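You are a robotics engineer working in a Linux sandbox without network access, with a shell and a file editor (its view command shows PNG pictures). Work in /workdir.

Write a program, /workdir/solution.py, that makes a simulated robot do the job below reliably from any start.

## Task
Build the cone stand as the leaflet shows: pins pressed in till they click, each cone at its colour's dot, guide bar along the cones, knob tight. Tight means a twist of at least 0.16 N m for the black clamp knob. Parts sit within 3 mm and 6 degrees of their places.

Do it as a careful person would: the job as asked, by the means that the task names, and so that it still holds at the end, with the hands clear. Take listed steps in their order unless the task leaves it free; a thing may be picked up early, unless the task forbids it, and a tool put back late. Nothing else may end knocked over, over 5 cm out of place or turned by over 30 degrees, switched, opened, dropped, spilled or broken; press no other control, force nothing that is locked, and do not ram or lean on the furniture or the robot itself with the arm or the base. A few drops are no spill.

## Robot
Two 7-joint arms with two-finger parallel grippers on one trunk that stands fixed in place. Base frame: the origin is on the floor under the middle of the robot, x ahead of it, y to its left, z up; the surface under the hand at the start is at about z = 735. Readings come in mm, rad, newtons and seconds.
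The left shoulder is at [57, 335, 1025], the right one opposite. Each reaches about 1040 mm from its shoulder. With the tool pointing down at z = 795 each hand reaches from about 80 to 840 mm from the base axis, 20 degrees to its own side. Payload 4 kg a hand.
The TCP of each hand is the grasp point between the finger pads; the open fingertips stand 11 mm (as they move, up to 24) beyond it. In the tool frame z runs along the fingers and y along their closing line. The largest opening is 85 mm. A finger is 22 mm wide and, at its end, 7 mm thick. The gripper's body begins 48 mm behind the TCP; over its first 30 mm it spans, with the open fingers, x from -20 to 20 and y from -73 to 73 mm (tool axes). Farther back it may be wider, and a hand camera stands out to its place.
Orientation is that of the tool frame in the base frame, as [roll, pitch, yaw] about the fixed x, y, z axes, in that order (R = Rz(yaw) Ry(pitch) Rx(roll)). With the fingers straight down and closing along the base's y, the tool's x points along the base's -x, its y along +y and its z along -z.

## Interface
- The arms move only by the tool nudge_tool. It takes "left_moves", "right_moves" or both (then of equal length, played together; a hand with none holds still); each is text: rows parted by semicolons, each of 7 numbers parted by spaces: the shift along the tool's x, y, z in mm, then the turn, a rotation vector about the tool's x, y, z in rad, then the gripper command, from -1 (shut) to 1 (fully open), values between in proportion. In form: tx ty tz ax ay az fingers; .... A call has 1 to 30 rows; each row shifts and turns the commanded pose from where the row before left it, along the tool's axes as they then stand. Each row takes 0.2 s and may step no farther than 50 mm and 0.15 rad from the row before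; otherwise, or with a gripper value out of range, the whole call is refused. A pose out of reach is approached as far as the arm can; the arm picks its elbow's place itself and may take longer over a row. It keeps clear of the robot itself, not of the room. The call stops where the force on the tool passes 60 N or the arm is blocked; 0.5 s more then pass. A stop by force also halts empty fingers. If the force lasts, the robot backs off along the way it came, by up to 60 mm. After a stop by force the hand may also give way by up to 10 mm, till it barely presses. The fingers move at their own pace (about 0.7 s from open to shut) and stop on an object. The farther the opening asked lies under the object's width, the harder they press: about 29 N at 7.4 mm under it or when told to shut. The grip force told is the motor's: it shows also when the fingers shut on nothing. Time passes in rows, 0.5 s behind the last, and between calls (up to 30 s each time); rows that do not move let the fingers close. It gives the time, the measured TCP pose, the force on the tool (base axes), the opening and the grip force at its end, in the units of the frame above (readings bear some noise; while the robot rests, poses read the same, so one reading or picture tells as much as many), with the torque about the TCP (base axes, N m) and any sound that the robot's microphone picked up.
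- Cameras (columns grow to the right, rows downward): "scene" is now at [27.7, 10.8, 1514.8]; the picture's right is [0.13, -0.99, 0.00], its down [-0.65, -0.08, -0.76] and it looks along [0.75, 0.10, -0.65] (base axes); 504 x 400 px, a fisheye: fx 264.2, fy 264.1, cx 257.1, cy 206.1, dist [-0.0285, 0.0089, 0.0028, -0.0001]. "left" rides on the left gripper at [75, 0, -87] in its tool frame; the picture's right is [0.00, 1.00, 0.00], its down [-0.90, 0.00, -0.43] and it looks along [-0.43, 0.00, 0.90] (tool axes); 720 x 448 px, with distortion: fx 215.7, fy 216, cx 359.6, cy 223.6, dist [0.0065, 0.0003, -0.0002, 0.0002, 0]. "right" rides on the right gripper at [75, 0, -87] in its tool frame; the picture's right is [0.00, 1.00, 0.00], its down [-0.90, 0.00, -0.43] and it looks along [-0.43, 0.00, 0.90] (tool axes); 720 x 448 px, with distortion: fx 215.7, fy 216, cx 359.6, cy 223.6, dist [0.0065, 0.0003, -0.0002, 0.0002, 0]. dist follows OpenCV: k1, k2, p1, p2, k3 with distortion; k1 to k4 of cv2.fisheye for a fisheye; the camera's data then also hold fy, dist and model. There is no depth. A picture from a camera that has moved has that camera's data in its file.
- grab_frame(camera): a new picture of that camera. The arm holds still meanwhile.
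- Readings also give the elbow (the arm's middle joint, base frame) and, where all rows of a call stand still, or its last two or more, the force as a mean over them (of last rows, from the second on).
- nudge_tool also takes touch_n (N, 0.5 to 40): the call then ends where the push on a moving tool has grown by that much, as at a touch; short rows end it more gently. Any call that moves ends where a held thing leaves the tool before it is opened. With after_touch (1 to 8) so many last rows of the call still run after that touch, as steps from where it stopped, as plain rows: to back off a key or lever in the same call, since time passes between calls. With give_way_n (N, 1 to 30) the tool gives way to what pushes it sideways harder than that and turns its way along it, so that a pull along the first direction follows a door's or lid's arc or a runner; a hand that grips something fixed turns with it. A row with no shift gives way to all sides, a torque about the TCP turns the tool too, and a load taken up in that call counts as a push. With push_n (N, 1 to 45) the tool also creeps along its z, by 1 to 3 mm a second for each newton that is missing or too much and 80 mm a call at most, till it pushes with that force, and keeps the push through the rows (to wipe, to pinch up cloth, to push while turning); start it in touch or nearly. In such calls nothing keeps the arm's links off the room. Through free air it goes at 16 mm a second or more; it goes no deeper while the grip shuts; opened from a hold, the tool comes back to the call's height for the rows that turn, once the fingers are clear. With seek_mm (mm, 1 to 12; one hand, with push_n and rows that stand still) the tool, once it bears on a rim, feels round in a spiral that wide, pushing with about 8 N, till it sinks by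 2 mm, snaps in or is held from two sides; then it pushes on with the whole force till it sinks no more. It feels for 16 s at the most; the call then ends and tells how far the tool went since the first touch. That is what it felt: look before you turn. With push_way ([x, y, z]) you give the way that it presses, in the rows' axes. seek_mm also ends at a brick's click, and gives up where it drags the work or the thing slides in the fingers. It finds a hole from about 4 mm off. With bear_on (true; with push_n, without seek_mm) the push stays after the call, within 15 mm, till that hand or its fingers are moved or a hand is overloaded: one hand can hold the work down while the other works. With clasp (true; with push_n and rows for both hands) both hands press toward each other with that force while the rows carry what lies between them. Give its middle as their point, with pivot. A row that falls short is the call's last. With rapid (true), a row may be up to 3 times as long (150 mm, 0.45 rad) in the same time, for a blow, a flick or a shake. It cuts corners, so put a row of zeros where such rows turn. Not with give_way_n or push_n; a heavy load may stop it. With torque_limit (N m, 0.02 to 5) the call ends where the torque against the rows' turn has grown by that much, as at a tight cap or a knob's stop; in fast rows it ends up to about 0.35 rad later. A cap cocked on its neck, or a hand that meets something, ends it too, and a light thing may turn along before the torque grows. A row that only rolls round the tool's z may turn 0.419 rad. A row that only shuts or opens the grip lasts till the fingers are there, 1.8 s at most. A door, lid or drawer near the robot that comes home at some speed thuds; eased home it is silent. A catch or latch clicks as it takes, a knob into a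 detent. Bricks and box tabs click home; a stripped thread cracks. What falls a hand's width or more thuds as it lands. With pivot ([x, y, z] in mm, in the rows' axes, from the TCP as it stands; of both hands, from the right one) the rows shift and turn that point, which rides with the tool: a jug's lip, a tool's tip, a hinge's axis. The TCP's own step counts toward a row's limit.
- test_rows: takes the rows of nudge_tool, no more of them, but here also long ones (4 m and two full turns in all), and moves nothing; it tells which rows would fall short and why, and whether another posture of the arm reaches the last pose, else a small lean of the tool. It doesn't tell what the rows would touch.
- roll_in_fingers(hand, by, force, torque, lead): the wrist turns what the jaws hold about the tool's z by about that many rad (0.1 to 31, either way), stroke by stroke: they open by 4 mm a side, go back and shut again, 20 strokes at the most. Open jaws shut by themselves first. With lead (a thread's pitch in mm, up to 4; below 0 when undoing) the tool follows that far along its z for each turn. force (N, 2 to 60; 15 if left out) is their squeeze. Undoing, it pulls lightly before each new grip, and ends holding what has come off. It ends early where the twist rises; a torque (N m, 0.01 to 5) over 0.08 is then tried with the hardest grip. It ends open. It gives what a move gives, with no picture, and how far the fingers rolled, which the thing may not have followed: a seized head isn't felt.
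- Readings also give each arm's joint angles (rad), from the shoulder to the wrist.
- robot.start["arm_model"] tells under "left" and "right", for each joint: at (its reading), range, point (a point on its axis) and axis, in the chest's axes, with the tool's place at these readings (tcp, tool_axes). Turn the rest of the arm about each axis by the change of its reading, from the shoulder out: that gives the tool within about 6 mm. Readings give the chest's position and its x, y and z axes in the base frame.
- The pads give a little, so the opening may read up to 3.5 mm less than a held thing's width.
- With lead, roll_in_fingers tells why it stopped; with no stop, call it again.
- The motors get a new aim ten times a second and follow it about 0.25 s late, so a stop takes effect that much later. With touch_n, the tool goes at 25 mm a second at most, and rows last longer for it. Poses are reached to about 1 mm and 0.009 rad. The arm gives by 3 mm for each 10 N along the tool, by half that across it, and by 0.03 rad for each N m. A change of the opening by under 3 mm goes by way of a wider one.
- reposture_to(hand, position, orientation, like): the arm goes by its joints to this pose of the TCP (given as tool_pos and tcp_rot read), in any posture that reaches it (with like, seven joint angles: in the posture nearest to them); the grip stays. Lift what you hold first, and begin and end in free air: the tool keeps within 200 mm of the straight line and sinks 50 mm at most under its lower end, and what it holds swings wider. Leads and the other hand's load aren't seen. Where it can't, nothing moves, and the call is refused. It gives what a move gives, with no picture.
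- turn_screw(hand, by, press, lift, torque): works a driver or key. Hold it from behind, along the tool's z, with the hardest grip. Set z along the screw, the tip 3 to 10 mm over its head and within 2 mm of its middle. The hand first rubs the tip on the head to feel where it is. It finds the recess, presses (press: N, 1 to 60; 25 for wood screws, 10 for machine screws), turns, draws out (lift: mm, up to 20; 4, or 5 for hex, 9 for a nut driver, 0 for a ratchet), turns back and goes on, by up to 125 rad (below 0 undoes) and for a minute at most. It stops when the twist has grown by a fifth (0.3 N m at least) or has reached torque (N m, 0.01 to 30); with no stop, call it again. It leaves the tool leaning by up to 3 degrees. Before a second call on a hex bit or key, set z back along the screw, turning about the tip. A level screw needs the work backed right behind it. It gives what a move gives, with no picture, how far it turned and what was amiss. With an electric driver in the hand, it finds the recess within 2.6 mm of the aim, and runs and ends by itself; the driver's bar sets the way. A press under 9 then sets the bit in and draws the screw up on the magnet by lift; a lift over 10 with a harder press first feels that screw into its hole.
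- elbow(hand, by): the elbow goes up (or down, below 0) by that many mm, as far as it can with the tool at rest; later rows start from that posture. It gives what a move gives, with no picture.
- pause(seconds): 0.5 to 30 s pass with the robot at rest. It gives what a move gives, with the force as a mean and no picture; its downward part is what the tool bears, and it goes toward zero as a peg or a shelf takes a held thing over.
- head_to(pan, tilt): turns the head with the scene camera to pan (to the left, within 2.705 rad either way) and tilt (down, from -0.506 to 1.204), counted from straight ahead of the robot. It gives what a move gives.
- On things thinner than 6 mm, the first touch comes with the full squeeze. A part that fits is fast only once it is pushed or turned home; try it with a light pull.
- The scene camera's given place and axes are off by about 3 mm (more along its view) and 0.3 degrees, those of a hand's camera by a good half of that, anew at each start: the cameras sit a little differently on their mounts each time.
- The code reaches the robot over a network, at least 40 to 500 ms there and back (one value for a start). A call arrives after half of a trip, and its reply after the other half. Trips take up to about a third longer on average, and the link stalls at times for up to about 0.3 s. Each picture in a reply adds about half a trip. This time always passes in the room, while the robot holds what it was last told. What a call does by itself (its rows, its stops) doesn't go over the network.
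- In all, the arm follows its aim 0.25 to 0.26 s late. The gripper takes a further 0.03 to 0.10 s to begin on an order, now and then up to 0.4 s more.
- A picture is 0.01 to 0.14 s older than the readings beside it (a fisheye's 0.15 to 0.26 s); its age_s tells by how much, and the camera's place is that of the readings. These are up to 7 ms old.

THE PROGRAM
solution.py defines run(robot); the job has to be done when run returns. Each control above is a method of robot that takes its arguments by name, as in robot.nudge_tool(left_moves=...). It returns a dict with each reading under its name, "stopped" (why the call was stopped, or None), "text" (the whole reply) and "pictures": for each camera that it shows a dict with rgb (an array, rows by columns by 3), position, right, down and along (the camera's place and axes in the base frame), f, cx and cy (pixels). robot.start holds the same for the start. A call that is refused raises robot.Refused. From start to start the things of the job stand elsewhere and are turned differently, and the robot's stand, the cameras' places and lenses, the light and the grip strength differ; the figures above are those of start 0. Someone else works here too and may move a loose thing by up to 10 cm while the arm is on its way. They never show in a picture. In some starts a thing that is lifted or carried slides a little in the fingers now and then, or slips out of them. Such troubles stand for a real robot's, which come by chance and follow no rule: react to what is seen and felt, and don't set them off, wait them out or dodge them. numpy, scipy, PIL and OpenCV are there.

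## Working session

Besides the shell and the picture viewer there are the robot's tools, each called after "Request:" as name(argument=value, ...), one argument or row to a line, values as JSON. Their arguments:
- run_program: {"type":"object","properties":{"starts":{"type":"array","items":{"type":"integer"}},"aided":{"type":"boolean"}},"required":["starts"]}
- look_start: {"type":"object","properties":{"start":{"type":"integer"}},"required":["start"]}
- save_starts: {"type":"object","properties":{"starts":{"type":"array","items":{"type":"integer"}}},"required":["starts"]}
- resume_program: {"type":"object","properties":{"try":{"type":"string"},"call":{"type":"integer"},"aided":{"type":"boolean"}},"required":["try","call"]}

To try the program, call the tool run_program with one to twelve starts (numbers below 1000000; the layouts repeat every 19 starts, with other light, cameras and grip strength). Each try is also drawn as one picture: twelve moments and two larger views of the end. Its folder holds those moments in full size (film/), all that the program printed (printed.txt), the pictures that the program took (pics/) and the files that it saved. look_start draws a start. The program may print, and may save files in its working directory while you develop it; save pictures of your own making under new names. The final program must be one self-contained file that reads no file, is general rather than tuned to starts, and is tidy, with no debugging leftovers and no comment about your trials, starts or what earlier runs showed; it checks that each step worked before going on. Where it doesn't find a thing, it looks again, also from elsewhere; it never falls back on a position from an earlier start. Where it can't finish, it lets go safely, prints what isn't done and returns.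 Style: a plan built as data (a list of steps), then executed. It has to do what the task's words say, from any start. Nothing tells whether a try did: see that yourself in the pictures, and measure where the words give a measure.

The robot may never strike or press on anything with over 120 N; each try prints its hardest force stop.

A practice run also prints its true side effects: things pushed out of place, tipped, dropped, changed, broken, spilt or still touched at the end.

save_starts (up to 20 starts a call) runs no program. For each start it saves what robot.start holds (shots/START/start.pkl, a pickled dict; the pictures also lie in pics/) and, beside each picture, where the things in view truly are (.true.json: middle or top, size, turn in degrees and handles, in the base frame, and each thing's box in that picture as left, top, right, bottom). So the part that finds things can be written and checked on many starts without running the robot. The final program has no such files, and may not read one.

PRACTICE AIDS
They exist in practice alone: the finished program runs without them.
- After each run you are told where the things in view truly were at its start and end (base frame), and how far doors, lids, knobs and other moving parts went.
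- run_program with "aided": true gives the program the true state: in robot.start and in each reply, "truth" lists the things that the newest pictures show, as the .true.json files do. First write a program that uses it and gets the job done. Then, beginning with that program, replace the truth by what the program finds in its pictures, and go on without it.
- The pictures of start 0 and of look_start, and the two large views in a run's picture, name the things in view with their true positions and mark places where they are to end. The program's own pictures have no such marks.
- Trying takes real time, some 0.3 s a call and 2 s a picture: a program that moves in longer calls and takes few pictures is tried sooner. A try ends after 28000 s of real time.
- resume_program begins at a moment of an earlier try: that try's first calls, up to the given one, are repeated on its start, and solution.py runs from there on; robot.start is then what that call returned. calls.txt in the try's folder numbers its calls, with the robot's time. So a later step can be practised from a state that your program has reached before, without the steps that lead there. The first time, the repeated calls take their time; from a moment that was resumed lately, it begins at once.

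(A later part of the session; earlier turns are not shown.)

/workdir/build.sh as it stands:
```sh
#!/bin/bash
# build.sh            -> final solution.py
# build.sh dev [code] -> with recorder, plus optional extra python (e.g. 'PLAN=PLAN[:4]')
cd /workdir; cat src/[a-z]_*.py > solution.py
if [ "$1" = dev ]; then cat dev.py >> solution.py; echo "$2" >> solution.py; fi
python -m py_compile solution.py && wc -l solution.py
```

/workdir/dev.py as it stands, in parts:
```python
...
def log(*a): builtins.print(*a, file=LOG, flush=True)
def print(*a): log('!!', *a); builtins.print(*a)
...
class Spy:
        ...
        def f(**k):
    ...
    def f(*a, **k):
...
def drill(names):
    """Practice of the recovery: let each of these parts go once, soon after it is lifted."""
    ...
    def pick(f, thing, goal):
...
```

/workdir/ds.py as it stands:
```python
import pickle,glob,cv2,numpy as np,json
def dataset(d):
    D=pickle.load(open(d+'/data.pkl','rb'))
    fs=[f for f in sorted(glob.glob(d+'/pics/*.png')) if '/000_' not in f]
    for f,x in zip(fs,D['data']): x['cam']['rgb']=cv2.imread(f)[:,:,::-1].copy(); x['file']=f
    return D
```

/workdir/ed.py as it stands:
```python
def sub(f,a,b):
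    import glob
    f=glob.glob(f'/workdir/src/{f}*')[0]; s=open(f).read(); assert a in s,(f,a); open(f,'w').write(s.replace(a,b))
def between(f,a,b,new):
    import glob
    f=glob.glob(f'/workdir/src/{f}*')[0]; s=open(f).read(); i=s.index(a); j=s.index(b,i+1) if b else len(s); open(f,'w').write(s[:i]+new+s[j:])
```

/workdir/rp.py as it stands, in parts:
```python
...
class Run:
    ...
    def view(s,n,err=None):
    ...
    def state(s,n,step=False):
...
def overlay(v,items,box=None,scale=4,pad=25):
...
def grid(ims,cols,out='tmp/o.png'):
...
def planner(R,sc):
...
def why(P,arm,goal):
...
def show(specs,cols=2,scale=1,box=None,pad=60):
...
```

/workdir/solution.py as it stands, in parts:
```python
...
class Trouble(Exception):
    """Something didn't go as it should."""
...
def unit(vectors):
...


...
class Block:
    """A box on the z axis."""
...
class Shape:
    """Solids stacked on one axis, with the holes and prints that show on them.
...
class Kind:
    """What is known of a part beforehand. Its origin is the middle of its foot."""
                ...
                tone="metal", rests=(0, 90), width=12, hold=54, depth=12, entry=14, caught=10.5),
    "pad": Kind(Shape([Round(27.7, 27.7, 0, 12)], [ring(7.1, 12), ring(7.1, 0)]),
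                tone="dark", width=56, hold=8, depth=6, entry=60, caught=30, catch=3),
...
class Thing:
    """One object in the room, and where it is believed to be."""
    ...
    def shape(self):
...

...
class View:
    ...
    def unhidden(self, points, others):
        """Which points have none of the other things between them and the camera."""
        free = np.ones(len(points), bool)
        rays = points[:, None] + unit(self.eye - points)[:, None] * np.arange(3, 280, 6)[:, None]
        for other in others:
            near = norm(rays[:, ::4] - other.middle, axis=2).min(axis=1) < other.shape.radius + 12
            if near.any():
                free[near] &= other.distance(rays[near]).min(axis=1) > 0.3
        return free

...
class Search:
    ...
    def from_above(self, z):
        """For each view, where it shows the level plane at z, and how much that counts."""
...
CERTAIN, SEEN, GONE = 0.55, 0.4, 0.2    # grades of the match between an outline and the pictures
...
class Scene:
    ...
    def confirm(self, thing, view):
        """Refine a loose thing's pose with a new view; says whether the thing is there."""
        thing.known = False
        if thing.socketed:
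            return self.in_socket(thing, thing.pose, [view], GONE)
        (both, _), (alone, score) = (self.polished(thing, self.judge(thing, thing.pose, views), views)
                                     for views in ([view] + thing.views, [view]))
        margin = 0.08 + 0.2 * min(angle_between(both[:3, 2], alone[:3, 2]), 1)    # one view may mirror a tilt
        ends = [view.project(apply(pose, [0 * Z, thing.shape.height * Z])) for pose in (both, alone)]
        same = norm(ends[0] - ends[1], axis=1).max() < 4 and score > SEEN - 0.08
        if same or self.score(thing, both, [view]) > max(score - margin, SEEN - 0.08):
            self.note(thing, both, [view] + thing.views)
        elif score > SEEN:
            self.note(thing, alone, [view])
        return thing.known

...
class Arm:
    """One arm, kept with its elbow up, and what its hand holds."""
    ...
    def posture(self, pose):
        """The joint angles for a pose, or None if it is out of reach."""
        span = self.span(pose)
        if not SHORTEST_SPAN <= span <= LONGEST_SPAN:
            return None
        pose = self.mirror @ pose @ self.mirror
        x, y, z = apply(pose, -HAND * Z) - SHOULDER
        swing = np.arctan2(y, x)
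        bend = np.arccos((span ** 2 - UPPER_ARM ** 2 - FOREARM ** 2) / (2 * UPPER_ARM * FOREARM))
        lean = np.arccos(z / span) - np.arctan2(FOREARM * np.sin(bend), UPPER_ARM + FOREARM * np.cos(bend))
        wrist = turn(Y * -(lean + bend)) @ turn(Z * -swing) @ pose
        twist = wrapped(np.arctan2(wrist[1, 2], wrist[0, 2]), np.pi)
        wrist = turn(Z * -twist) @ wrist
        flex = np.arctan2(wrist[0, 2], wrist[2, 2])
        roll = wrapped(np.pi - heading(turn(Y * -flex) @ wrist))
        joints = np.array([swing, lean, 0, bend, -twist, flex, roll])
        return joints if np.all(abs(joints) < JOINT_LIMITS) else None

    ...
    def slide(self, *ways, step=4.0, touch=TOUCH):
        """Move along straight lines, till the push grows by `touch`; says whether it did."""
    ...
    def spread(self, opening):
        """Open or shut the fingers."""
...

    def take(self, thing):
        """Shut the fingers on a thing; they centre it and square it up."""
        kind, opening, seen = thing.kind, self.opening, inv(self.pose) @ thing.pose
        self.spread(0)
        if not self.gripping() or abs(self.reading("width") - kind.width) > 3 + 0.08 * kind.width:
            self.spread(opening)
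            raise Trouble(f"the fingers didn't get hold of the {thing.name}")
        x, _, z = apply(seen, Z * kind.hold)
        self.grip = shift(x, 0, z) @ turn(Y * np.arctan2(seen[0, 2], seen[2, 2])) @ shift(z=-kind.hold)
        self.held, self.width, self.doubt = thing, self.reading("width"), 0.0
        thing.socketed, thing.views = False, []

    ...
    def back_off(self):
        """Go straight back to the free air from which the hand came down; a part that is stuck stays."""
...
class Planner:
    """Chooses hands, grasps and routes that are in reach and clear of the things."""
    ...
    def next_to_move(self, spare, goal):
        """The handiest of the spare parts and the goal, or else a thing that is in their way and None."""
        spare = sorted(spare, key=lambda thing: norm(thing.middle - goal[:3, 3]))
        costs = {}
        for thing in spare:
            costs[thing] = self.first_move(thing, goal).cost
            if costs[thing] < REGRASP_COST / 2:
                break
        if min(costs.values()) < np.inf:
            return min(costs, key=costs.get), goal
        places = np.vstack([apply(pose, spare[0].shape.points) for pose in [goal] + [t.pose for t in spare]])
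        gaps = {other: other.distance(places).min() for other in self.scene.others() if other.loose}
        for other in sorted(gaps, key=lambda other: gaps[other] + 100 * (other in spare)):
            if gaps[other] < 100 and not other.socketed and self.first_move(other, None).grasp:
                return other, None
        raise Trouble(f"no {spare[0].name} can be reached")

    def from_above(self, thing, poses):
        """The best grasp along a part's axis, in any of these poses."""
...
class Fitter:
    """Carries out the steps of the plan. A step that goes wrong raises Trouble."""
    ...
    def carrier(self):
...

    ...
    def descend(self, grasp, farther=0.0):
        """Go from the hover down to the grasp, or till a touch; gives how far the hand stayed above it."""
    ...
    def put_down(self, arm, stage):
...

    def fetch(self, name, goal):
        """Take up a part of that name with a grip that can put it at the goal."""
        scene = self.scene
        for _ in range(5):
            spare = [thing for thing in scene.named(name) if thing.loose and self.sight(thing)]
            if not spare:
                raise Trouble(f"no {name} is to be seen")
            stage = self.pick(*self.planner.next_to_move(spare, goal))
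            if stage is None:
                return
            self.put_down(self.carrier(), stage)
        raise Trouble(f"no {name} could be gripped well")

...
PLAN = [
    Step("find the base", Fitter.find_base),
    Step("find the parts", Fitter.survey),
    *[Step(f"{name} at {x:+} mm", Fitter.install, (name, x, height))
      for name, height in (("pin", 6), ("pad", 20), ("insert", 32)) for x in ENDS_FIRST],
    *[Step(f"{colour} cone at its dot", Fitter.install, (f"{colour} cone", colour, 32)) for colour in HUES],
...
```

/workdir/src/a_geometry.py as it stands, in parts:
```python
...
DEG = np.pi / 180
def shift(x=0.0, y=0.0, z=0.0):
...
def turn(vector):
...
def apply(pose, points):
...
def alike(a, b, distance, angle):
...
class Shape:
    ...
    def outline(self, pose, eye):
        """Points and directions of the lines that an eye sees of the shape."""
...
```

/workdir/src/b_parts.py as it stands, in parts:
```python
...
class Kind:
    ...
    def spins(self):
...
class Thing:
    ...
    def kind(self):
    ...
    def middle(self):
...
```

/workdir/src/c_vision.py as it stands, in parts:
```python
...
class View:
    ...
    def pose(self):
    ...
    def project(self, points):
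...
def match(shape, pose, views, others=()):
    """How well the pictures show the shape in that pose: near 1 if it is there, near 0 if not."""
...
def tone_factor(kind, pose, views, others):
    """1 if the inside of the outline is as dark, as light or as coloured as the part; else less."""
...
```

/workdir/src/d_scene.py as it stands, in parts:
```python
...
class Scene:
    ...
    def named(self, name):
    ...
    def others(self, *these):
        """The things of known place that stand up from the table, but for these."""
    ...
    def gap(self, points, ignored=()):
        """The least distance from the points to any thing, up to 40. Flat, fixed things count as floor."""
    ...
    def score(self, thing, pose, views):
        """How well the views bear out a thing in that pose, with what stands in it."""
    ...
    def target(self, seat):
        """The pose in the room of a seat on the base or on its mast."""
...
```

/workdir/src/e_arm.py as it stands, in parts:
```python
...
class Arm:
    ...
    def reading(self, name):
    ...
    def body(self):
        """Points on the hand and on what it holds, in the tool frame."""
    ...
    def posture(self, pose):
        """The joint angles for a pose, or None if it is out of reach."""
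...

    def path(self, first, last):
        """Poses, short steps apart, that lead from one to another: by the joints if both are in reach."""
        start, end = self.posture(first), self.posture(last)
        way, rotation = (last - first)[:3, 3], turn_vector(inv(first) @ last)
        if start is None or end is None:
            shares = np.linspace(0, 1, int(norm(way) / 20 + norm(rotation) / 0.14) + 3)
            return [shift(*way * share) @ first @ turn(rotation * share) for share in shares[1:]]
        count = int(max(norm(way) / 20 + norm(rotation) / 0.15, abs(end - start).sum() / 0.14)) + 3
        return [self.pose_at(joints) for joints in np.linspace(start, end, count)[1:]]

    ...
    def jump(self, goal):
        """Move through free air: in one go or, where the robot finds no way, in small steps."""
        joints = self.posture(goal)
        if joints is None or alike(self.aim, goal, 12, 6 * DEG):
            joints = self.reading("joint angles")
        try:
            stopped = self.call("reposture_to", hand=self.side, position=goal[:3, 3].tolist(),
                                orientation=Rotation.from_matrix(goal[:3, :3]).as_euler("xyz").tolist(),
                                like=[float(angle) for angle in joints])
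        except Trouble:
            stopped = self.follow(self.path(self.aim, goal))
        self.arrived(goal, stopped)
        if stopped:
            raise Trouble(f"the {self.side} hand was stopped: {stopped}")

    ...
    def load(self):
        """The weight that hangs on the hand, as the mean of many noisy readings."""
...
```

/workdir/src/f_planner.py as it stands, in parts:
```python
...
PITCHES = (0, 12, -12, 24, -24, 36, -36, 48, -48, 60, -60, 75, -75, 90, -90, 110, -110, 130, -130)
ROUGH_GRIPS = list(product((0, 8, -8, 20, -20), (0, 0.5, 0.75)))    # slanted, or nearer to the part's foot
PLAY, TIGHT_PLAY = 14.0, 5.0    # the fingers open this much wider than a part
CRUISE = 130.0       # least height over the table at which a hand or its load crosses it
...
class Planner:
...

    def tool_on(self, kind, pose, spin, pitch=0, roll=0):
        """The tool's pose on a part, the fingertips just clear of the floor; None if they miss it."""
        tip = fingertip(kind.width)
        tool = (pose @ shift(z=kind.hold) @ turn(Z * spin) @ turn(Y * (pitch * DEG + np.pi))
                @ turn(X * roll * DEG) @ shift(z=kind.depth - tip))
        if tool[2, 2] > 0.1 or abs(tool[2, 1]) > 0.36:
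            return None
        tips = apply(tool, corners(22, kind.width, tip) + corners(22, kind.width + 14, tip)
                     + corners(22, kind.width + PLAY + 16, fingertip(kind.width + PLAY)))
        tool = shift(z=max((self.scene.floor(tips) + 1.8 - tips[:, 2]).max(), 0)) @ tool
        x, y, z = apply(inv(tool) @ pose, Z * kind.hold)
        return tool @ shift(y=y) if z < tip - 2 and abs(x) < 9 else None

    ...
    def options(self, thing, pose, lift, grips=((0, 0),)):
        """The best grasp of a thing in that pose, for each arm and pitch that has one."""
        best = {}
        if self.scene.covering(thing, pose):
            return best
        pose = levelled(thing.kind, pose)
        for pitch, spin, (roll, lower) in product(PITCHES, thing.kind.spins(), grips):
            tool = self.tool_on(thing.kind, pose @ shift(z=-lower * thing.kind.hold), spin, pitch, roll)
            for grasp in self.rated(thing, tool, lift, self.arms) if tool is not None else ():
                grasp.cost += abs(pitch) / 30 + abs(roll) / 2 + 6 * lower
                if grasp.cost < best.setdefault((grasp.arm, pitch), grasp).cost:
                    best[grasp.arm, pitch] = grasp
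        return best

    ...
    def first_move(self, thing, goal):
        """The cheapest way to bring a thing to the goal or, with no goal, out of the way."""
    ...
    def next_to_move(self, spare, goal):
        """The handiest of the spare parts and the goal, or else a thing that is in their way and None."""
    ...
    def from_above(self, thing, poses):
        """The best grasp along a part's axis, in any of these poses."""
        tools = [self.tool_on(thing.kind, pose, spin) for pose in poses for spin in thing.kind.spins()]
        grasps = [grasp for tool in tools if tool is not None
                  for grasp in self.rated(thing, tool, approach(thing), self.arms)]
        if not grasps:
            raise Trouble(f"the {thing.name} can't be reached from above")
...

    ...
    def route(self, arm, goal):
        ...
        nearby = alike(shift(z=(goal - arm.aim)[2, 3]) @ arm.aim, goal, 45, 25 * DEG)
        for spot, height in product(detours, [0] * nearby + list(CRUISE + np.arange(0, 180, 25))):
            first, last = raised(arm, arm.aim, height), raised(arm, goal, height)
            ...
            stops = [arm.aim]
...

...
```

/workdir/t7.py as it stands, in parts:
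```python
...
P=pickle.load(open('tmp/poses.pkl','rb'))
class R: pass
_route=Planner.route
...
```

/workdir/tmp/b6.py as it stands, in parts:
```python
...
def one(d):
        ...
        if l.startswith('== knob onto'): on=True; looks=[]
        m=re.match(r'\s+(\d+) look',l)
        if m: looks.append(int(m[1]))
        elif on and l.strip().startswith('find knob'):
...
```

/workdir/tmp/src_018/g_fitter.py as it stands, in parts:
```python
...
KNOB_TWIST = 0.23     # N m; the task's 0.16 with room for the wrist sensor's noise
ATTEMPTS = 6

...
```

```bash
cd /workdir; grep -B22 -m1 'base is not where' runs/019_start23/log.txt | sed -e 's/  */ /g' | cut -c1-200
```

```text
 222 look left
 held_pose lower mast d[0. 0. 0.] 0.0 0.64>0.64 [ 639.2 -109.4 834.2] t0.0 h-0.2 ERR [-0.8 0.6 0.2] t0 h90.0
 confirm_base True [ 640.3 -110.1 751. ] t0.0 h-89.9 ERR [ 0.3 -0.1 0. ] t0 h-90.0 0.80
 223 +2.8 l rows13 [26.2 -0.1 36.6] g0 touch_n=4.5 @[ 624.5 -109.5 859. ] F[-0.5 0. -1.2] w17.9/34.6 stopped in row 8 (left hand): the force on the tool changed 
 lower (0, 0) h12.7 miss [-0. 0.5]
 224 +1.7 l rows5 [-11.9 -0.6 -16.4] g0 touch_n=8.0 @[ 624. -110.9 879.8] F[ 0.3 0.9 -0.4] w17.9/34.9 
 225 +2.5 l rows13 [25.3 0. 37.3] g0 touch_n=4.5 @[ 624.7 -110.6 858.2] F[-0.3 0.5 0.1] w17.9/34.8 stopped in row 9 (left hand): the force on the tool changed 
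 lower (-1, 0) h11.9 miss [-0. -0.4]
 226 +1.7 l rows5 [-12.2 0.5 -17.2] g0 touch_n=8.0 @[ 624.3 -110.5 879.7] F[ 0.1 0.4 -0.4] w17.9/35.1 
 227 +2.6 l rows13 [26.3 -1.4 36.5] g0 touch_n=4.5 @[ 624.7 -110.7 858.4] F[-0.7 1.4 -0.3] w17.9/34.5 stopped in row 9 (left hand): the force on the tool changed 
 lower (0, -1) h12.1 miss [-0. -0.5]
 228 +1.7 l rows5 [-12.1 0.6 -17.1] g0 touch_n=8.0 @[ 625.1 -111.1 879.9] F[ 0.8 0. -1.2] w17.9/34.5 
 229 +2.4 l rows13 [26.3 1.2 36.5] g0 touch_n=4.5 @[ 624.3 -110.3 857.6] F[ 0.3 0. -0.4] w17.9/35.2 stopped in row 9 (left hand): the force on the tool changed 
 lower (0, 1) h11.3 miss [-0.4 -0.1]
 230 +1.7 l rows5 [-12.9 0.2 -17.5] g0 touch_n=8.0 @[ 624.3 -110. 880.5] F[-0.6 0.1 -0.5] w17.9/34.8 
 231 +3.2 l rows13 [27.3 -0.1 35.8] g0 touch_n=4.5 @[ 623.8 -109.9 846.4] F[0.3 0.3 0.8] w17.9/34.8 stopped in row 13 (left hand): the force on the tool changed
 lower (1, 0) h0.1 miss [-0.5 0.2]
 232 +1.5 l rows2 [0. 0. 0.] g32 @[ 623.8 -109.9 846.4] F[-0.4 0.4 -0.7] w32.0/0.1 
 233 +2.1 l rows7 [-19.9 -0.2 -26.2] g32 touch_n=8.0 @[ 624.4 -110.6 878.9] F[-0.2 -0.1 0.2] w32.0/0.2 
 234 +7.3 l repost e[-0.1 0.5 0.1] dj0.04 j7=1.8 @[ 623.7 -109.4 900.5] F[-0.8 0.3 0.1] w32.0/0.0 
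 235 look left
 confirm_base False [ 640.3 -110.1 751. ] t0.0 h-89.9 ERR [ 1.3 79.9 0. ] t0 h-89.0 0.14
!! black mast into the base: the base is not where it was
```

```bash
cd /workdir; cat > tmp/c7.py <<'E'
exec(open('rp.py').read())
import re
sp=[]
for d in (27,31,38):
    L=open(f'runs/019_start{d}/log.txt').read(); i=L.index('find pin True'); n=int(re.findall(r'\n\s+(\d+) look',L[:i])[-1]); j=L.index('no pin can be'); m=int(re.findall(r'\n\s+(\d+) look',L[:j])[-1])
    R=Run(f'019_start{d}'); sc,_=R.state(m); t=[t for t in sc.named('pin') if not t.socketed][0]
    print(d,n,m,t.middle,t.pose[:3,2],'base',apply(inv(sc.base.pose)@t.pose,[0*Z,74*Z]).tolist(),'rack',apply(inv(sc.rack.pose)@t.pose,[0*Z,74*Z]).round().tolist())
    v=R.view(n); c=np.clip(v.project(t.middle[None])[0].astype(int),100,(620,348)); sp.append(overlay(v,[(t.shape,t.pose)],(*(c-100),*(c+100)),2))
grid(sp,3)
E
python - < tmp/c7.py
```

```text
27 146 166 [485.4 -16.9 747. ] [-0. -1. -0.] base [[19.862099628459273, -53.36832894073979, 5.982420928931106], [93.80898670320938, -56.17152211177766, 5.982420928775285]] rack [[-114.0, -127.0, 6.0], [-188.0, -124.0, 6.0]]
31 98 132 [468.6 -29.3 746.9] [ 0.1 -1.  -0. ] base [[-67.17835420613945, -126.4377412617219, 5.949407394589684], [6.125288707672922, -116.30976340016028, 5.949407394584195]] rack [[-27.0, -53.0, 6.0], [-101.0, -63.0, 6.0]]
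38 58 80 [541.9 -81.3 746.9] [-0.1 -1.   0. ] base [[-65.81579422029503, -93.88995461924878, 5.9480608299916184], [7.6160072738896645, -103.04257879588006, 5.948060830003409]] rack [[-29.0, -86.0, 6.0], [-103.0, -77.0, 6.0]]
```

View /workdir/tmp/o.png

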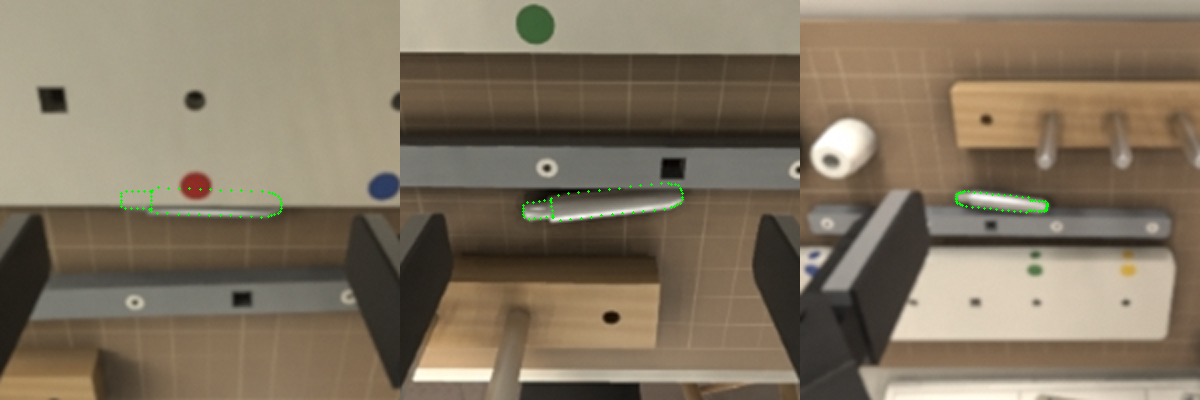

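```bash
cd /workdir; cat > tmp/c8.py <<'E'
import re,glob,numpy as np
np.set_printoptions(precision=0,suppress=True)
A=[];B=[]
for d in sorted(glob.glob('runs/01[4-9]*')):
    L=open(d+'/log.txt').read().split('\n'); pos={}; j7={}; prev=''
    for l in L:
        m=re.match(r'\s+(\d+) \+([\d.]+) (\w) (\w+).*@\[(.*?)\]',l)
        if m:
            p=np.array(m[5].split(),float); h=m[3]
            if m[4]=='repost':
                j=float(re.search(r'j7=(\S+)',l)[1])
                if h in pos and h in j7:
                    dist=np.linalg.norm(p-pos[h]); dj=abs(j-j7[h]); t=float(m[2])
                    chained=('repost' in prev and f' {h} repost' in prev)
                    rise='touch_n=8' in prev and ' g0 ' not in prev
                    if chained or rise:
                        A.append((t,dist,dj))
                        if t>2.2+max(dist/110,dj*3.1)+0.3*min(dist/110,dj*3.1): B.append((d[5:],m[1],h,t,round(dist),round(dj,1),'rise' if rise else '',pos[h],p,re.search(r' w(\S+)',l)[1]))
                j7[h]=j
            pos[h]=p
        prev=l
print(len(A),len(B))
for b in B:
    if b[4]<130: print(*b)
E
python - < tmp/c8.py | cut -c1-150 | head -50; ls runs/019_start23/film; grep -E '^(23[1-6]) ' runs/019_start23/calls.txt
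```

```text
5852 28
014_start41 432 r 2.4 3 0.0  [ 348. -158.  891.] [ 348. -156.  889.] 45.1/0.2
014_start41 436 r 3.0 9 0.2  [ 347. -156.  889.] [ 339. -157.  887.] 45.1/0.0
014_start50 306 r 2.7 35 0.0  [ 540. -180.  916.] [ 529. -156.  939.] 49.8/24.3
014_start62 154 r 2.9 60 0.0  [597. -18. 936.] [555.  24. 926.] 12.0/22.5
014_start62 580 r 2.8 10 0.0  [240. -85. 887.] [242. -76. 889.] 45.0/0.1
016_start51 506 l 11.1 4 0.5 rise [ 492.  142. 1010.] [ 490.  141. 1012.] 44.3/0.1
016_start60 466 r 3.0 9 0.1  [ 338. -151.  887.] [ 345. -147.  889.] 45.1/0.0
016_start60 480 r 3.0 10 0.0  [ 344. -148.  890.] [ 336. -153.  887.] 44.9/0.0
016_start81 407 r 2.6 3 0.1  [247. -34. 891.] [246. -36. 890.] 44.8/0.1
016_start81 411 r 3.1 8 0.2  [246. -35. 890.] [240. -40. 887.] 44.8/0.1
017_start50 624 r 2.8 40 0.1  [ 628. -306.  889.] [ 653. -276.  900.] 25.8/0.0
017_start50 625 r 2.8 45 0.1  [ 653. -276.  900.] [ 620. -306.  890.] 25.8/0.1
018_start26 442 l 3.4 102 0.1  [606.  55. 918.] [586. 152. 943.] 14.0/22.7
018_start26 601 l 3.1 76 0.2  [ 587.   53. 1007.] [ 581.  -23. 1010.] 31.1/23.1
018_start31 209 r 2.8 59 0.0  [ 569. -110.  914.] [623. -88. 926.] 31.7/0.1
018_start35 153 r 3.2 67 0.1  [578. 141. 924.] [602. 203. 934.] 12.0/24.6
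018_start35 166 r 3.1 59 0.0  [ 568. -109.  914.] [621. -88. 925.] 31.9/0.0
018_start35 167 r 3.1 93 0.0  [621. -88. 925.] [ 571. -166.  925.] 31.9/0.1
018_start35 278 r 2.8 24 0.1  [ 512. -139.  896.] [ 527. -158.  896.] 32.7/0.0
018_start51 613 r 2.8 42 0.0  [618. 137. 977.] [636. 101. 964.] 14.3/38.6
019_start27 278 l 2.7 4 0.1  [ 466. -282.  895.] [ 463. -283.  894.] 27.5/0.0
019_start35 100 r 3.2 66 0.0  [510. 140. 920.] [556. 187. 931.] 12.2/24.7
019_start35 137 r 2.6 32 0.1  [ 568. -110.  923.] [ 594. -125.  935.] 11.5/24.4
019_start35 186 r 3.3 17 0.0  [ 604. -597.  904.] [ 595. -611.  899.] 26.1/0.1
019_start35 195 r 3.1 22 0.1  [ 554. -434.  896.] [ 547. -415.  889.] 26.1/0.0
019_start51 222 l 2.9 5 0.0  [ 512. -142.  892.] [ 508. -140.  895.] 28.0/0.0
019_start51 223 l 2.9 60 0.1  [ 508. -140.  895.] [475. -93. 910.] 28.0/0.0
00_0s.png
01_27s.png
02_65s.png
03_114s.png
04_201s.png
05_255s.png
06_386s.png
07_504s.png
08_696s.png
09_866s.png
10_1140s.png
11_1214s.png
231 700.8 s nudge_tool
232 702.3 s nudge_tool
233 704.4 s nudge_tool
234 711.7 s reposture_to
235 711.9 s grab_frame
236 715.7 s reposture_to
```

```bash
cd /workdir; grep -E '^ +(21[6-9]|22[01]) ' runs/019_start23/log.txt | sed -e 's/  */ /g' | cut -c1-150; grep -B8 -A3 -E '^ +506 ' runs/016_start51/log.txt | sed -e 's/  */ /g' | cut -c1-150; cat > tmp/c9.py <<'E'
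exec(open('rp.py').read())
np.set_printoptions(precision=2)
R=Run('019_start23'); sc,_=R.state(235); P=planner(R,sc); a=P.arms[1]; g=R.looks[235]['arms'][1]['aim']; a.aim=shift(z=878.9-g[2,3])@g; a.opening=32
why(P,a,g); t=sc.named('lower mast')[0]; print(t.known,t.middle)
for p in a.path(a.aim,g)[::4]: print(p[:3,3],round(sc.gap(apply(p,a.body())),1))
E
python - < tmp/c9.py
```

```text
 216 +7.5 l rows2 [0. 0. 0.] g0 @[608.4 -43.4 786.2] F[-0.3 -0.6 1.1] w17.9/35.2 
 217 +2.5 l rows9 [ 34.9 -0.6 -25.3] g0 touch_n=8.0 @[609.4 -43.6 829.5] F[ 0.6 -0.1 0. ] w17.9/35.4 
 218 +1.5 l repost e[0.5 0.3 0.4] dj0.02 j7=-0.8 @[609.6 -43.5 890.6] F[ 0. -0.1 -1.8] w17.9/34.9 
 219 +7.1 l rows24 [ 27.8 -128.4 43.2] g0 touch_n=8.0 @[729.2 -76.2 941.2] F[-0.5 0.7 -0.5] w17.9/34.7 
 220 +6.6 l rows24 [ 82.7 -18.8 -80.1] g0 touch_n=8.0 @[ 623.9 -110.8 962.9] F[-0.8 0.5 0. ] w17.9/34.8 
 221 +4.3 l rows6 [49.3 -0.1 68. ] g0 touch_n=8.0 @[ 623.1 -109.5 878.6] F[ 0.3 -0.7 0.1] w17.9/34.8 
 confirm_base True [490.3 140.6 751. ] t0.0 h-89.8 ERR [0.3 0.6 0. ] t0 h-90.0 0.69 top [490.5 140.9 937. ] t0.2 h-89.8 ERR [-0.5 -0.1 -0. ] t0 h-90.0
 confirm_seated knob True [490.3 140.3 958. ] t0.0 0.73 off [-0. -0.3 0. ]
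== knob tight call 502 clock 1375.9 real 3459
 503 +2.3 l repost e[-0.3 0.1 0.4] dj0.02 j7=0.1 @[ 490. 140.4 1012.7] F[ 0.4 -0.1 -0.5] w43.6/0.2 
 504 +2.8 l rows10 [ 0. 0. 37.] g45 touch_n=4.5 @[490.2 140.6 974.5] F[-0.3 0. -0.1] w43.6/0.0 
 REFUSED roll_in_fingers {'hand': 'left', 'by': 31, 'force': 15, 'torque': 0.23, 'lead': 1} the controller broke the call off; the robot may have move
!! knob tight: the robot refused a move: the controller broke the call off; the robot may have moved
 505 +67.2 l rows8 [ 0. 0. -37.] g45 touch_n=8.0 @[ 492.4 142.5 1010.4] F[-0.5 0.1 0.7] w44.3/0.0 
 506 +11.1 l repost e[-0.3 0.3 0.1] dj0.03 j7=-0.4 @[ 490. 140.6 1012.4] F[ 0.2 -0.4 0.3] w44.3/0.1 
 507 +2.8 l rows10 [ 0. 0. 37.] g45 touch_n=4.5 @[489.4 140.6 975.4] F[-0.3 0.2 -0.3] w44.3/0.2 
 508 +65.2 l roll_i @[489. 139.8 974.9] F[ 0. -1.3 0. ] w46.3/0.0 fingers rolled: 16.581 strokes: 6
 509 +40.2 l roll_i @[487.8 141.6 974.9] F[-0.1 0.2 -0.1] w46.3/0.1 the twist at the wrist rose to the torque asked for fingers rolled: 5.725 strokes:
from [ 623.8 -109.9  878.9] [0.86 0.87 0.   1.26 0.74 0.71 1.78] to [ 623.8  -109.9   900.42] [0.86 0.84 0.   1.24 0.71 0.75 1.83]
      4.6 []
True [ 639.71 -109.9   802.14]
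[ 623.92 -109.91  886.1 ] 8.7
```

```bash
cd /workdir; grep -h -B1 -A1 'REFUSED' runs/019*/log.txt | sed -E 's/([0-9]\.[0-9]{2})[0-9]+/\1/g; s/  */ /g' | cut -c1-260; echo; cat > tmp/c8.py <<'E'
import re,glob
for d in sorted(glob.glob('runs/019*')):
    L=open(d+'/log.txt').read().split('\n')
    for i,l in enumerate(L):
        if 'REFUS' in l:
            h=L[i+1].split()[2]
            nxt=next((x for x in L[i+1:] if f' {h} repost' in x),'')
            print(d[-2:],re.sub(' +',' ',L[i+1])[:40],'...',re.sub(' +',' ',nxt)[:14],end=' | ')
E
python - < tmp/c8.py; cat > tmp/c9.py <<'E'
exec(open('rp.py').read())
np.set_printoptions(precision=2)
R=Run('019_start23'); n=max(k for k in R.looks if k<216); sc,_=R.state(n); P=planner(R,sc); a=P.arms[1]; g=R.looks[n]['arms'][1]['aim']
for z in (786,829,890.6): print(a.posture(shift(z=z-g[2,3])@g))
E
echo; python - < tmp/c9.py; python - <<'E'
import pickle,glob
s=pickle.load(open(glob.glob('/workdir/shots/*/start.pkl')[0],'rb'))
m=s['arm_model']['left']; print([j['range'] for j in (m['joints'] if 'joints' in m else m)] if not isinstance(m,dict) or 'joints' in m else m.keys())
E
```

```text
 218 +1.5 l repost e[0.5 0.3 0.4] dj0.02 j7=-0.8 @[609.6 -43.5 890.6] F[ 0. -0.1 -1.8] w17.9/34.9 
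 REFUSED reposture_to {'hand': 'left', 'position': [730.73, -76.45, 942.12], 'orientation': [-2.25, 0.09, -2.13], 'like': [0.57, 0.78, 0.0, 1.42, 1.07, 0.08, 0.56]} it found no way there; nothing moved
 219 +7.1 l rows24 [ 27.8 -128.4 43.2] g0 touch_n=8.0 @[729.2 -76.2 941.2] F[-0.5 0.7 -0.5] w17.9/34.7 
 REFUSED reposture_to {'hand': 'left', 'position': [624.34, -110.03, 963.29], 'orientation': [-3.14, 0.62, 3.14], 'like': [0.85, 0.77, 0.0, 1.15, 0.61, 0.86, 1.96]} it found no way there; nothing moved
 220 +6.6 l rows24 [ 82.7 -18.8 -80.1] g0 touch_n=8.0 @[ 623.9 -110.8 962.9] F[-0.8 0.5 0. ] w17.9/34.8 
 REFUSED reposture_to {'hand': 'left', 'position': [624.34, -110.03, 879.29], 'orientation': [-3.14, 0.62, 3.14], 'like': [0.85, 0.87, 0.0, 1.25, 0.73, 0.71, 1.79]} it found no way there; nothing moved
 221 +4.3 l rows6 [49.3 -0.1 68. ] g0 touch_n=8.0 @[ 623.1 -109.5 878.6] F[ 0.3 -0.7 0.1] w17.9/34.8 

20  63 +3.4 r rows4 [ 0. 0. -43.8] g85 touc ...  64 +1.9 r rep | 20  108 +1.4 l rows2 [ 0.2 0.5 -9.9] g26 to ...  111 +1.7 l re | 20  243 +6.9 l rows28 [-37.5 11.9 67.3] g32 ...  245 +9.5 l re | 20  333 +9.6 l rows17 [209. 40.3 39.2] g32  ...  336 +3.5 l re | 22  153 +7.0 r rows30 [-117.6 31.4 32.2] g2 ...  155 +3.0 r re | 23  63 +3.1 r rows4 [29.9 13.3 49.7] g26 to ...  65 +9.2 r rep | 23  198 +13.8 r rows28 [124.9 285.8 59. ] g ...  201 +3.0 r re | 23  219 +7.1 l rows24 [ 27.8 -128.4 43.2] g ...  234 +7.3 l re | 23  220 +6.6 l rows24 [ 82.7 -18.8 -80.1] g ...  234 +7.3 l re | 23  221 +4.3 l rows6 [49.3 -0.1 68. ] g0 to ...  234 +7.3 l re | 23  243 +6.0 r rows10 [100. 70. 0.] g85 tou ...  246 +9.5 r re | 23  288 +3.6 r rows13 [ 3.9 46.6 0. ] g85 t ...  290 +38.3 r r | 23  333 +7.0 l rows30 [-64.5 19.9 -0.1] g85 ...  336 +33.7 l r | 27  63 +9.3 l rows23 [-207.3 -1.8 -30.8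] g8 ...  80 +3.8 l rep | 27  108 +9.0 r rows17 [194.3 -69.7 26.1] g8 ...  110 +2.3 r re | 27  153 +4.2 l rows6 [ 0. -0. 89.] g34 touc ...  159 +1.5 l re | 27  198 +4.0 r rows6 [ 0. 0. 84.] g0 touch_ ...  203 +1.0 r re | 27  243 +15.3 r rows3 [ 0. 0. -28.6] g85 to ...  244 +7.8 r re | 27  288 +10.0 l rows22 [ 56.1 -197.6 -88.3] ...  289 +3.1 l re | 31  108 +3.5 r rows5 [ 0. 0. -70.1] g0 touc ...  109 +2.2 r re | 31  153 +34.3 r rows8 [ 41. -27.8 75.8] g85 ...  155 +1.1 r re | 35  63 +12.5 r rows26 [-281.4 -2.6 -25.9] g ...  71 +3.8 r rep | 35  243 +4.9 l rows5 [ 56.4 -0. -51. ] g0 t ...  244 +3.3 l re | 35  333 +5.3 r rows21 [-30. 21.6 -4.1] g28  ...  334 +1.7 r re | 38  63 +12.9 l rows20 [245.9 176.8 22.4] g4 ...  64 +2.4 l rep | 38  153 +4.1 r rows6 [72.7 0. 42.1] g0 touc ...  155 +1.3 r re | 51  18 +3.9 r rows13 [0. 0. 0.] g85 touch_n ...  20 +6.3 r rep | 51  108 +8.5 l rows18 [-185. -31.8 -24.9] g ...  133 +2.0 l re | 
[ 0.3   1.    0.    1.7   1.29 -0.74 -0.52]
[ 0.3   0.91  0.    1.71  1.38 -0.72 -0.63]
[ 0.3   0.79  0.    1.7   1.53 -0.71 -0.83]
dict_keys(['at', 'range', 'point', 'axis', 'slides', 'tcp', 'tool_axes'])
```

```bash
cd /workdir; cat > tmp/e4.py <<'E'
from ed import *
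sub('e_','''    def path(self, first, last):''','''    def strayed(self):
        """Whether small steps have led the arm out of its usual posture. The way back takes room."""
        joints = self.posture(self.aim)
        return joints is not None and abs(joints - self.reading("joint angles")).max() > 0.6

    def path(self, first, last):''')
sub('e_','''        if joints is None or alike(self.aim, goal, 12, 6 * DEG):
''','''        small = (np.inf, 26 * DEG) if self.strayed() else (12, 6 * DEG)
        if joints is None or alike(self.aim, goal, *small):
''')
sub('f_','''        for spot, height in product(detours, [0] * nearby + list(CRUISE + np.arange(0, 180, 25))):''',
'''        heights = [0] * nearby + [CRUISE + extra for extra in range(0, 180, 25)][::-1 if arm.strayed() else 1]
        for spot, height in product(detours, heights):''')
sub('f_','''# slanted, or nearer to the part's foot''','''# slanted, or off the usual place''')
sub('f_','''        for pitch, spin, (roll, lower) in product(PITCHES, thing.kind.spins(), grips):
            tool = self.tool_on(thing.kind, pose @ shift(z=-lower * thing.kind.hold), spin, pitch, roll)''',
'''        leeway = 72 * X if thing.name == "bar" else -thing.kind.hold * Z
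        for pitch, spin, (roll, off) in product(PITCHES, thing.kind.spins(), grips):
            tool = self.tool_on(thing.kind, pose @ turn(Z * spin) @ shift(*off * leeway), pitch, roll)''')
sub('f_','abs(roll) / 2 + 6 * lower','abs(roll) / 2 + 6 * off')
sub('f_','def tool_on(self, kind, pose, spin, pitch=0, roll=0):','def tool_on(self, kind, pose, pitch=0, roll=0):')
sub('f_','''        tool = (pose @ shift(z=kind.hold) @ turn(Z * spin) @ turn(Y * (pitch * DEG + np.pi))
''','''        tool = (pose @ shift(z=kind.hold) @ turn(Y * (pitch * DEG + np.pi))
''')
sub('f_','self.tool_on(thing.kind, pose, spin) for pose','self.tool_on(thing.kind, pose @ turn(Z * spin)) for pose')
sub('g_','ATTEMPTS = 6','ATTEMPTS = 8')
E
python - < tmp/e4.py; ./build.sh; echo "Arm.strayed=lambda a:False" >> rp.py; sed -i 's/^class R: pass/class R: pass\nArm.strayed=lambda a:False/' t7.py
cat > tmp/c9.py <<'E'
exec(open('rp.py').read())
import re
for d,n in((31,101),(38,61)):
    R=Run(f'019_start{d}'); n=min(k for k in R.looks if k>=n); sc,_=R.state(n); P=planner(R,sc); t=[t for t in sc.named('pin') if not t.socketed][0]
    t0=time.time(); o,g=P.next_to_move([t],sc.target(shift(55,0,6))); m=P.first_move(o,g); print(d,o.name,m.cost,(inv(o.pose)@m.grasp.pose)[:3,3],m.stage[:3,3],time.time()-t0)
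sp=[]
for d in sorted(glob.glob('runs/019*')):
    L=open(d+'/log.txt').read().split('\n'); R=Run(d)
    for i,l in enumerate(L):
        m=re.match(r'\s+(\d+) look',l)
        if m: n=int(m[1])
        if l.startswith('!!') and 'not where' in l and 'base is' not in l:
            print(d[-2:],n,L[i-1][:130]); name=re.search(': the (.*) is not',l)[1]; sp.append((d,n,name))
            sc,_=R.state(n); t=[t for t in sc.named(name) if not t.socketed and t.loose][0]; v=R.view(n); o=sc.others(t)
            print('    raw',round(match(t.shape,t.pose,[v],o),2),'share',round(v.outline(t.shape,t.pose,o)[2],2),'tone',tone_factor(t.kind,t.pose,[v],o),'score',round(sc.score(t,t.pose,[v]),2))
show(sp,3,2,'c',130)
E
python - < tmp/c9.py
```

```text
1937 solution.py
31 bar 3.1259480439893754 [-36.   0.  26.] [ 603.1 -441.5  741. ] 5.158224821090698
38 bar 16.45083856595446 [-54.    2.8  28. ] [634.7 269.5 741. ] 5.0739288330078125
20 174   confirm lower mast False [ 566.7 -331.1  750.2] t90.0 h86.9 ERR [ 0.7 -0.1  0.2] t90 h-93.0 0.21
    raw 0.43 share 0.58 tone 0.55 score 0.21
22 159   confirm upper mast False [ 362.4 -355.2  748.6] t90.0 h-112.5 ERR [ 0.4 -0.2  0.6] t90 h9.0 -0.00
    raw 0.18 share 0.12 tone 0.0 score -0.0
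35 67   confirm pin False [469.2 -32.4 747. ] t90.0 0.33
    raw 0.34 share 1.0 tone 1.0 score 0.33
38 120   confirm lower mast False [ 435.4 -459.6  750.2] t90.0 h15.2 ERR [ 0.4 -0.6  0.2] t90 h16.0 0.29
    raw 0.57 share 0.84 tone 0.55 score 0.29
51 224   find upper mast False [482.7 -95.1 778.6] t168.4 h135.3 ERR [ 38.7 -36.1  30.6] t90 h135.0 0.00
    raw 0.09 share 1.0 tone 1.0 score 0.09
```

View /workdir/tmp/o.png

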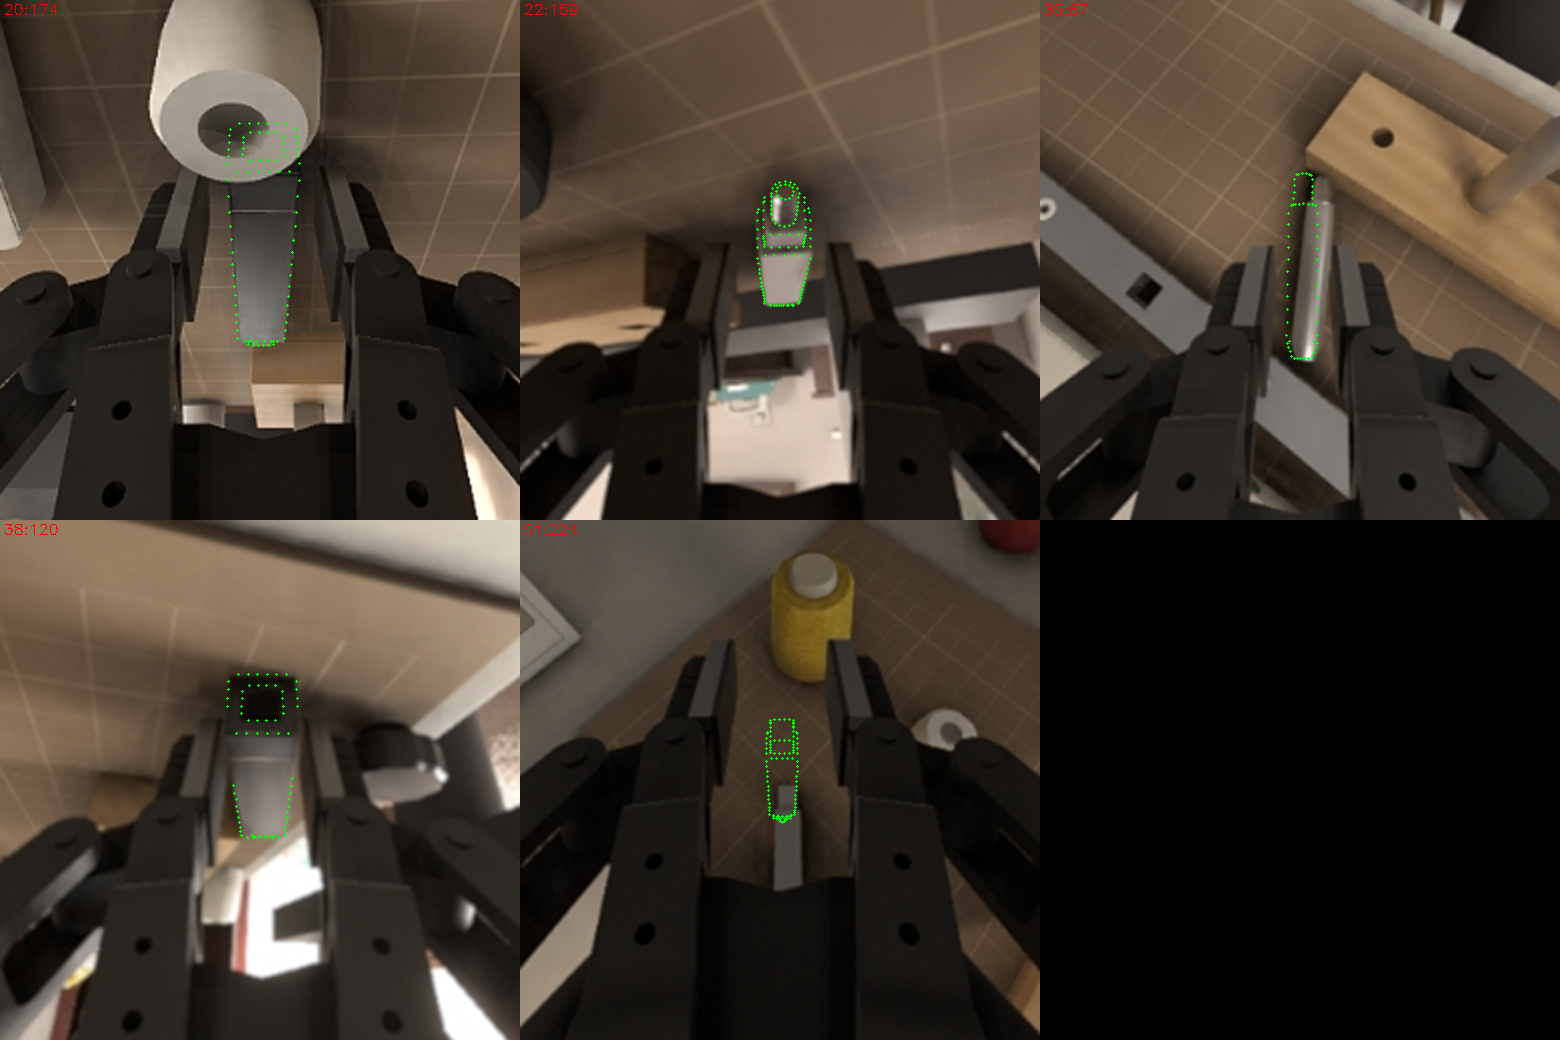

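```bash
cd /workdir; cat > tmp/e5.py <<'E'
from ed import *
sub('c_','''        rays = points[:, None] + unit(self.eye - points)[:, None] * np.arange(3, 280, 6)[:, None]
''','''        lengths = np.minimum.outer(norm(self.eye - points, axis=1), np.arange(3, 280, 6))
        rays = points[:, None] + unit(self.eye - points)[:, None] * lengths[..., None]
''')
sub('d_','''        same = norm(ends[0] - ends[1], axis=1).max() < 4 and score > SEEN - 0.08
''','''        seen = max(score + 0.08, match(thing.shape, both, [view], self.others())) > SEEN    # even in a glare
        same = seen and norm(ends[0] - ends[1], axis=1).max() < 4
''')
sub('b_','''    "pad": Kind(''','''    "pin by its ends": Kind(Shape([Block(12, 74, 0, 12)]), sides=2, width=71, hold=6, depth=4),
    "pad": Kind(''')
sub('f_','''        """The handiest of the spare parts and the goal, or else a thing that is in their way and None."""''',
'''        """The handiest spare part and the goal, or else a thing that is in the way and no goal, or None."""''')
sub('f_','''        raise Trouble(f"no {spare[0].name} can be reached")
''','''        return None
''')
sub('g_','''            stage = self.pick(*self.planner.next_to_move(spare, goal))
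            if stage is None:
                return
            self.put_down(self.carrier(), stage)
''','''            choice = self.planner.next_to_move(spare, goal)
            if choice:
                stage = self.pick(*choice)
                if stage is None:
                    return
                self.put_down(self.carrier(), stage)
            elif name == "pin" and abs(spare[0].pose[2, 2]) < 0.15:
                self.pull_clear(spare[0])
            else:
                spare[0].known = False
                raise Trouble(f"no {name} can be reached")
''')
sub('g_','''    def fetch(self, name, goal):''','''    def pull_clear(self, pin):
        """Take a pin that has rolled against an edge by its two ends, and set it a little aside."""
        middle = pin.middle
        poses = [shift(*middle - 6 * Z) @ turn(Z * np.arctan2(-x, y)) for x, y in (pin.pose[:2, 2], -pin.pose[:2, 2])]
        pose = max(poses, key=lambda pose: self.scene.gap(apply(pose, [25 * X]), [pin]))
        pin.known = False
        grasp = self.planner.from_above(Thing("pin by its ends", pose), [pose @ shift(x) for x in (5, 6.5, 8)])
        arm, aside = grasp.arm, 22 * pose[:3, 0]
        arm.spread(grasp.opening)
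        if self.descend(grasp) > 3:
            raise Trouble("the fingers met something over the pin")
        arm.spread(pin.shape.height - 8)
        arm.slide(2 * Z, aside, -2 * Z)
        arm.spread(grasp.opening)
        arm.retreat = shift(*aside) @ grasp.hover
        arm.back_off()

    def fetch(self, name, goal):''')
sub('e_','''            self.spread(opening)
            raise Trouble(f"the fingers didn't''','''            self.spread(opening)
            thing.known = False
            raise Trouble(f"the fingers didn't''')
open('dev.py','a').write('''
def pin_drill():
    global PLAN
    drill(['pin']); PLAN = PLAN[:6]; old = Planner.next_to_move; tried = set()
    def nxt(p, spare, goal):
        for t in spare:
            if abs(t.pose[2, 2]) < 0.15 and t not in tried: tried.add(t); spare.sort(key=lambda o: o is not t); log('PULL', t.middle, t.pose[:3, 2]); return None
        return old(p, spare, goal)
    Planner.next_to_move = nxt
def at_start(position, action):
    global run
    old = run
    def run(robot):
        if norm(np.array(robot.start['right_tool_pos']) - position) < 1: action()
        old(robot)
''')
E
python - < tmp/e5.py; ./build.sh; awk 'length>118' solution.py
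cat > tmp/c9.py <<'E'
exec(open('rp.py').read())
R=Run('019_start27'); print(R.recs[0]['arms'][0]['aim'][:3,3])
for d,n in((27,166),(31,132),(38,80)):
    R=Run(f'019_start{d}'); sc,_=R.state(n); f=Fitter.__new__(Fitter); f.scene=sc; f.planner=planner(R,sc); f.arms=f.planner.arms; t=[t for t in sc.named('pin') if not t.socketed][0]
    Arm.spread=lambda a,o:print('spread',o); Arm.slide=lambda a,*w,**k:print(w); Fitter.descend=lambda f,g:print(g.cost,g.pose[:3,3],g.pose[:3,1],g.hover[:3,3]) or 0
    print(t.middle); f.pull_clear(t)
E
python - < tmp/c9.py; (timeout 500 python - 0 < tmp/b7.py > tmp/o0.txt &  timeout 500 python - 1 < tmp/b7.py > tmp/o1.txt; wait); cat tmp/o0.txt tmp/o1.txt | sed 's/mat .*s |/|/; s/  */ /g' | cut -c1-200
```

```text
1965 solution.py
        echoes = [max(match(thing.shape, shift(*way) @ pose, views, others), 0) for way in thing.shape.past_ends(pose)]
[ 375.   -30.8 1042.5]
[485.4 -16.9 747. ]
spread 85.0
15.074926025758469 [477.4 -16.6 758.9] [-0. -1.  0.] [477.4 -16.6 790.9]
spread 66.0
(array([0., 0., 2.]), array([-22. ,   0.8,   0. ]), array([-0., -0., -2.]))
spread 85.0
(array([  55.4, -215.8, -259.1]),)
[468.6 -29.3 746.9]
spread 85.0
14.951427564850748 [460.7 -30.3 758.8] [ 0.1 -1.   0. ] [460.7 -30.3 790.8]
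spread 66.0
(array([0., 0., 2.]), array([-21.8,  -3. ,   0. ]), array([-0., -0., -2.]))
spread 85.0
(array([  38.9,  166.7, -259.2]),)
[541.9 -81.3 746.9]
spread 85.0
16.504835121173414 [534.  -80.3 758.8] [-0.1 -1.   0. ] [534.  -80.3 790.8]
spread 66.0
(array([0., 0., 2.]), array([-21.8,   2.7,   0. ]), array([-0., -0., -2.]))
spread 85.0
(array([ 112.2, -277.6, -259.2]),)
016_start76 0 107 mat [ 564.2 -112.6 738. ] -> [ 567.3 -110.2 738. ] 0.70 1s
016_start59 2 106 | insert [-190.6 203.7 5.4] t102/0 0.57
016_start61 4 110 mat [ 564.9 -108.3 738. ] -> [ 567.3 -109.8 738. ] 0.71 1s
015_start63 6 118 mat [421.1 38.1 738. ] -> [417.2 39. 738. ] 0.63 1s
015_start58 1 99 mat [ 564. -110. 738.] -> [ 567.2 -110.6 738. ] 0.67 1s
017_start79 3 99 mat [465. -10.7 738. ] -> [466.8 -10.7 738. ] 0.68 1s
017_start100 5 107 mat [366.1 39. 738. ] -> [366. 39.4 738. ] 0.74 1s
016_start64 7 114 | knob [-0.2 -1.3 -1.3] t0/10 0.79
```

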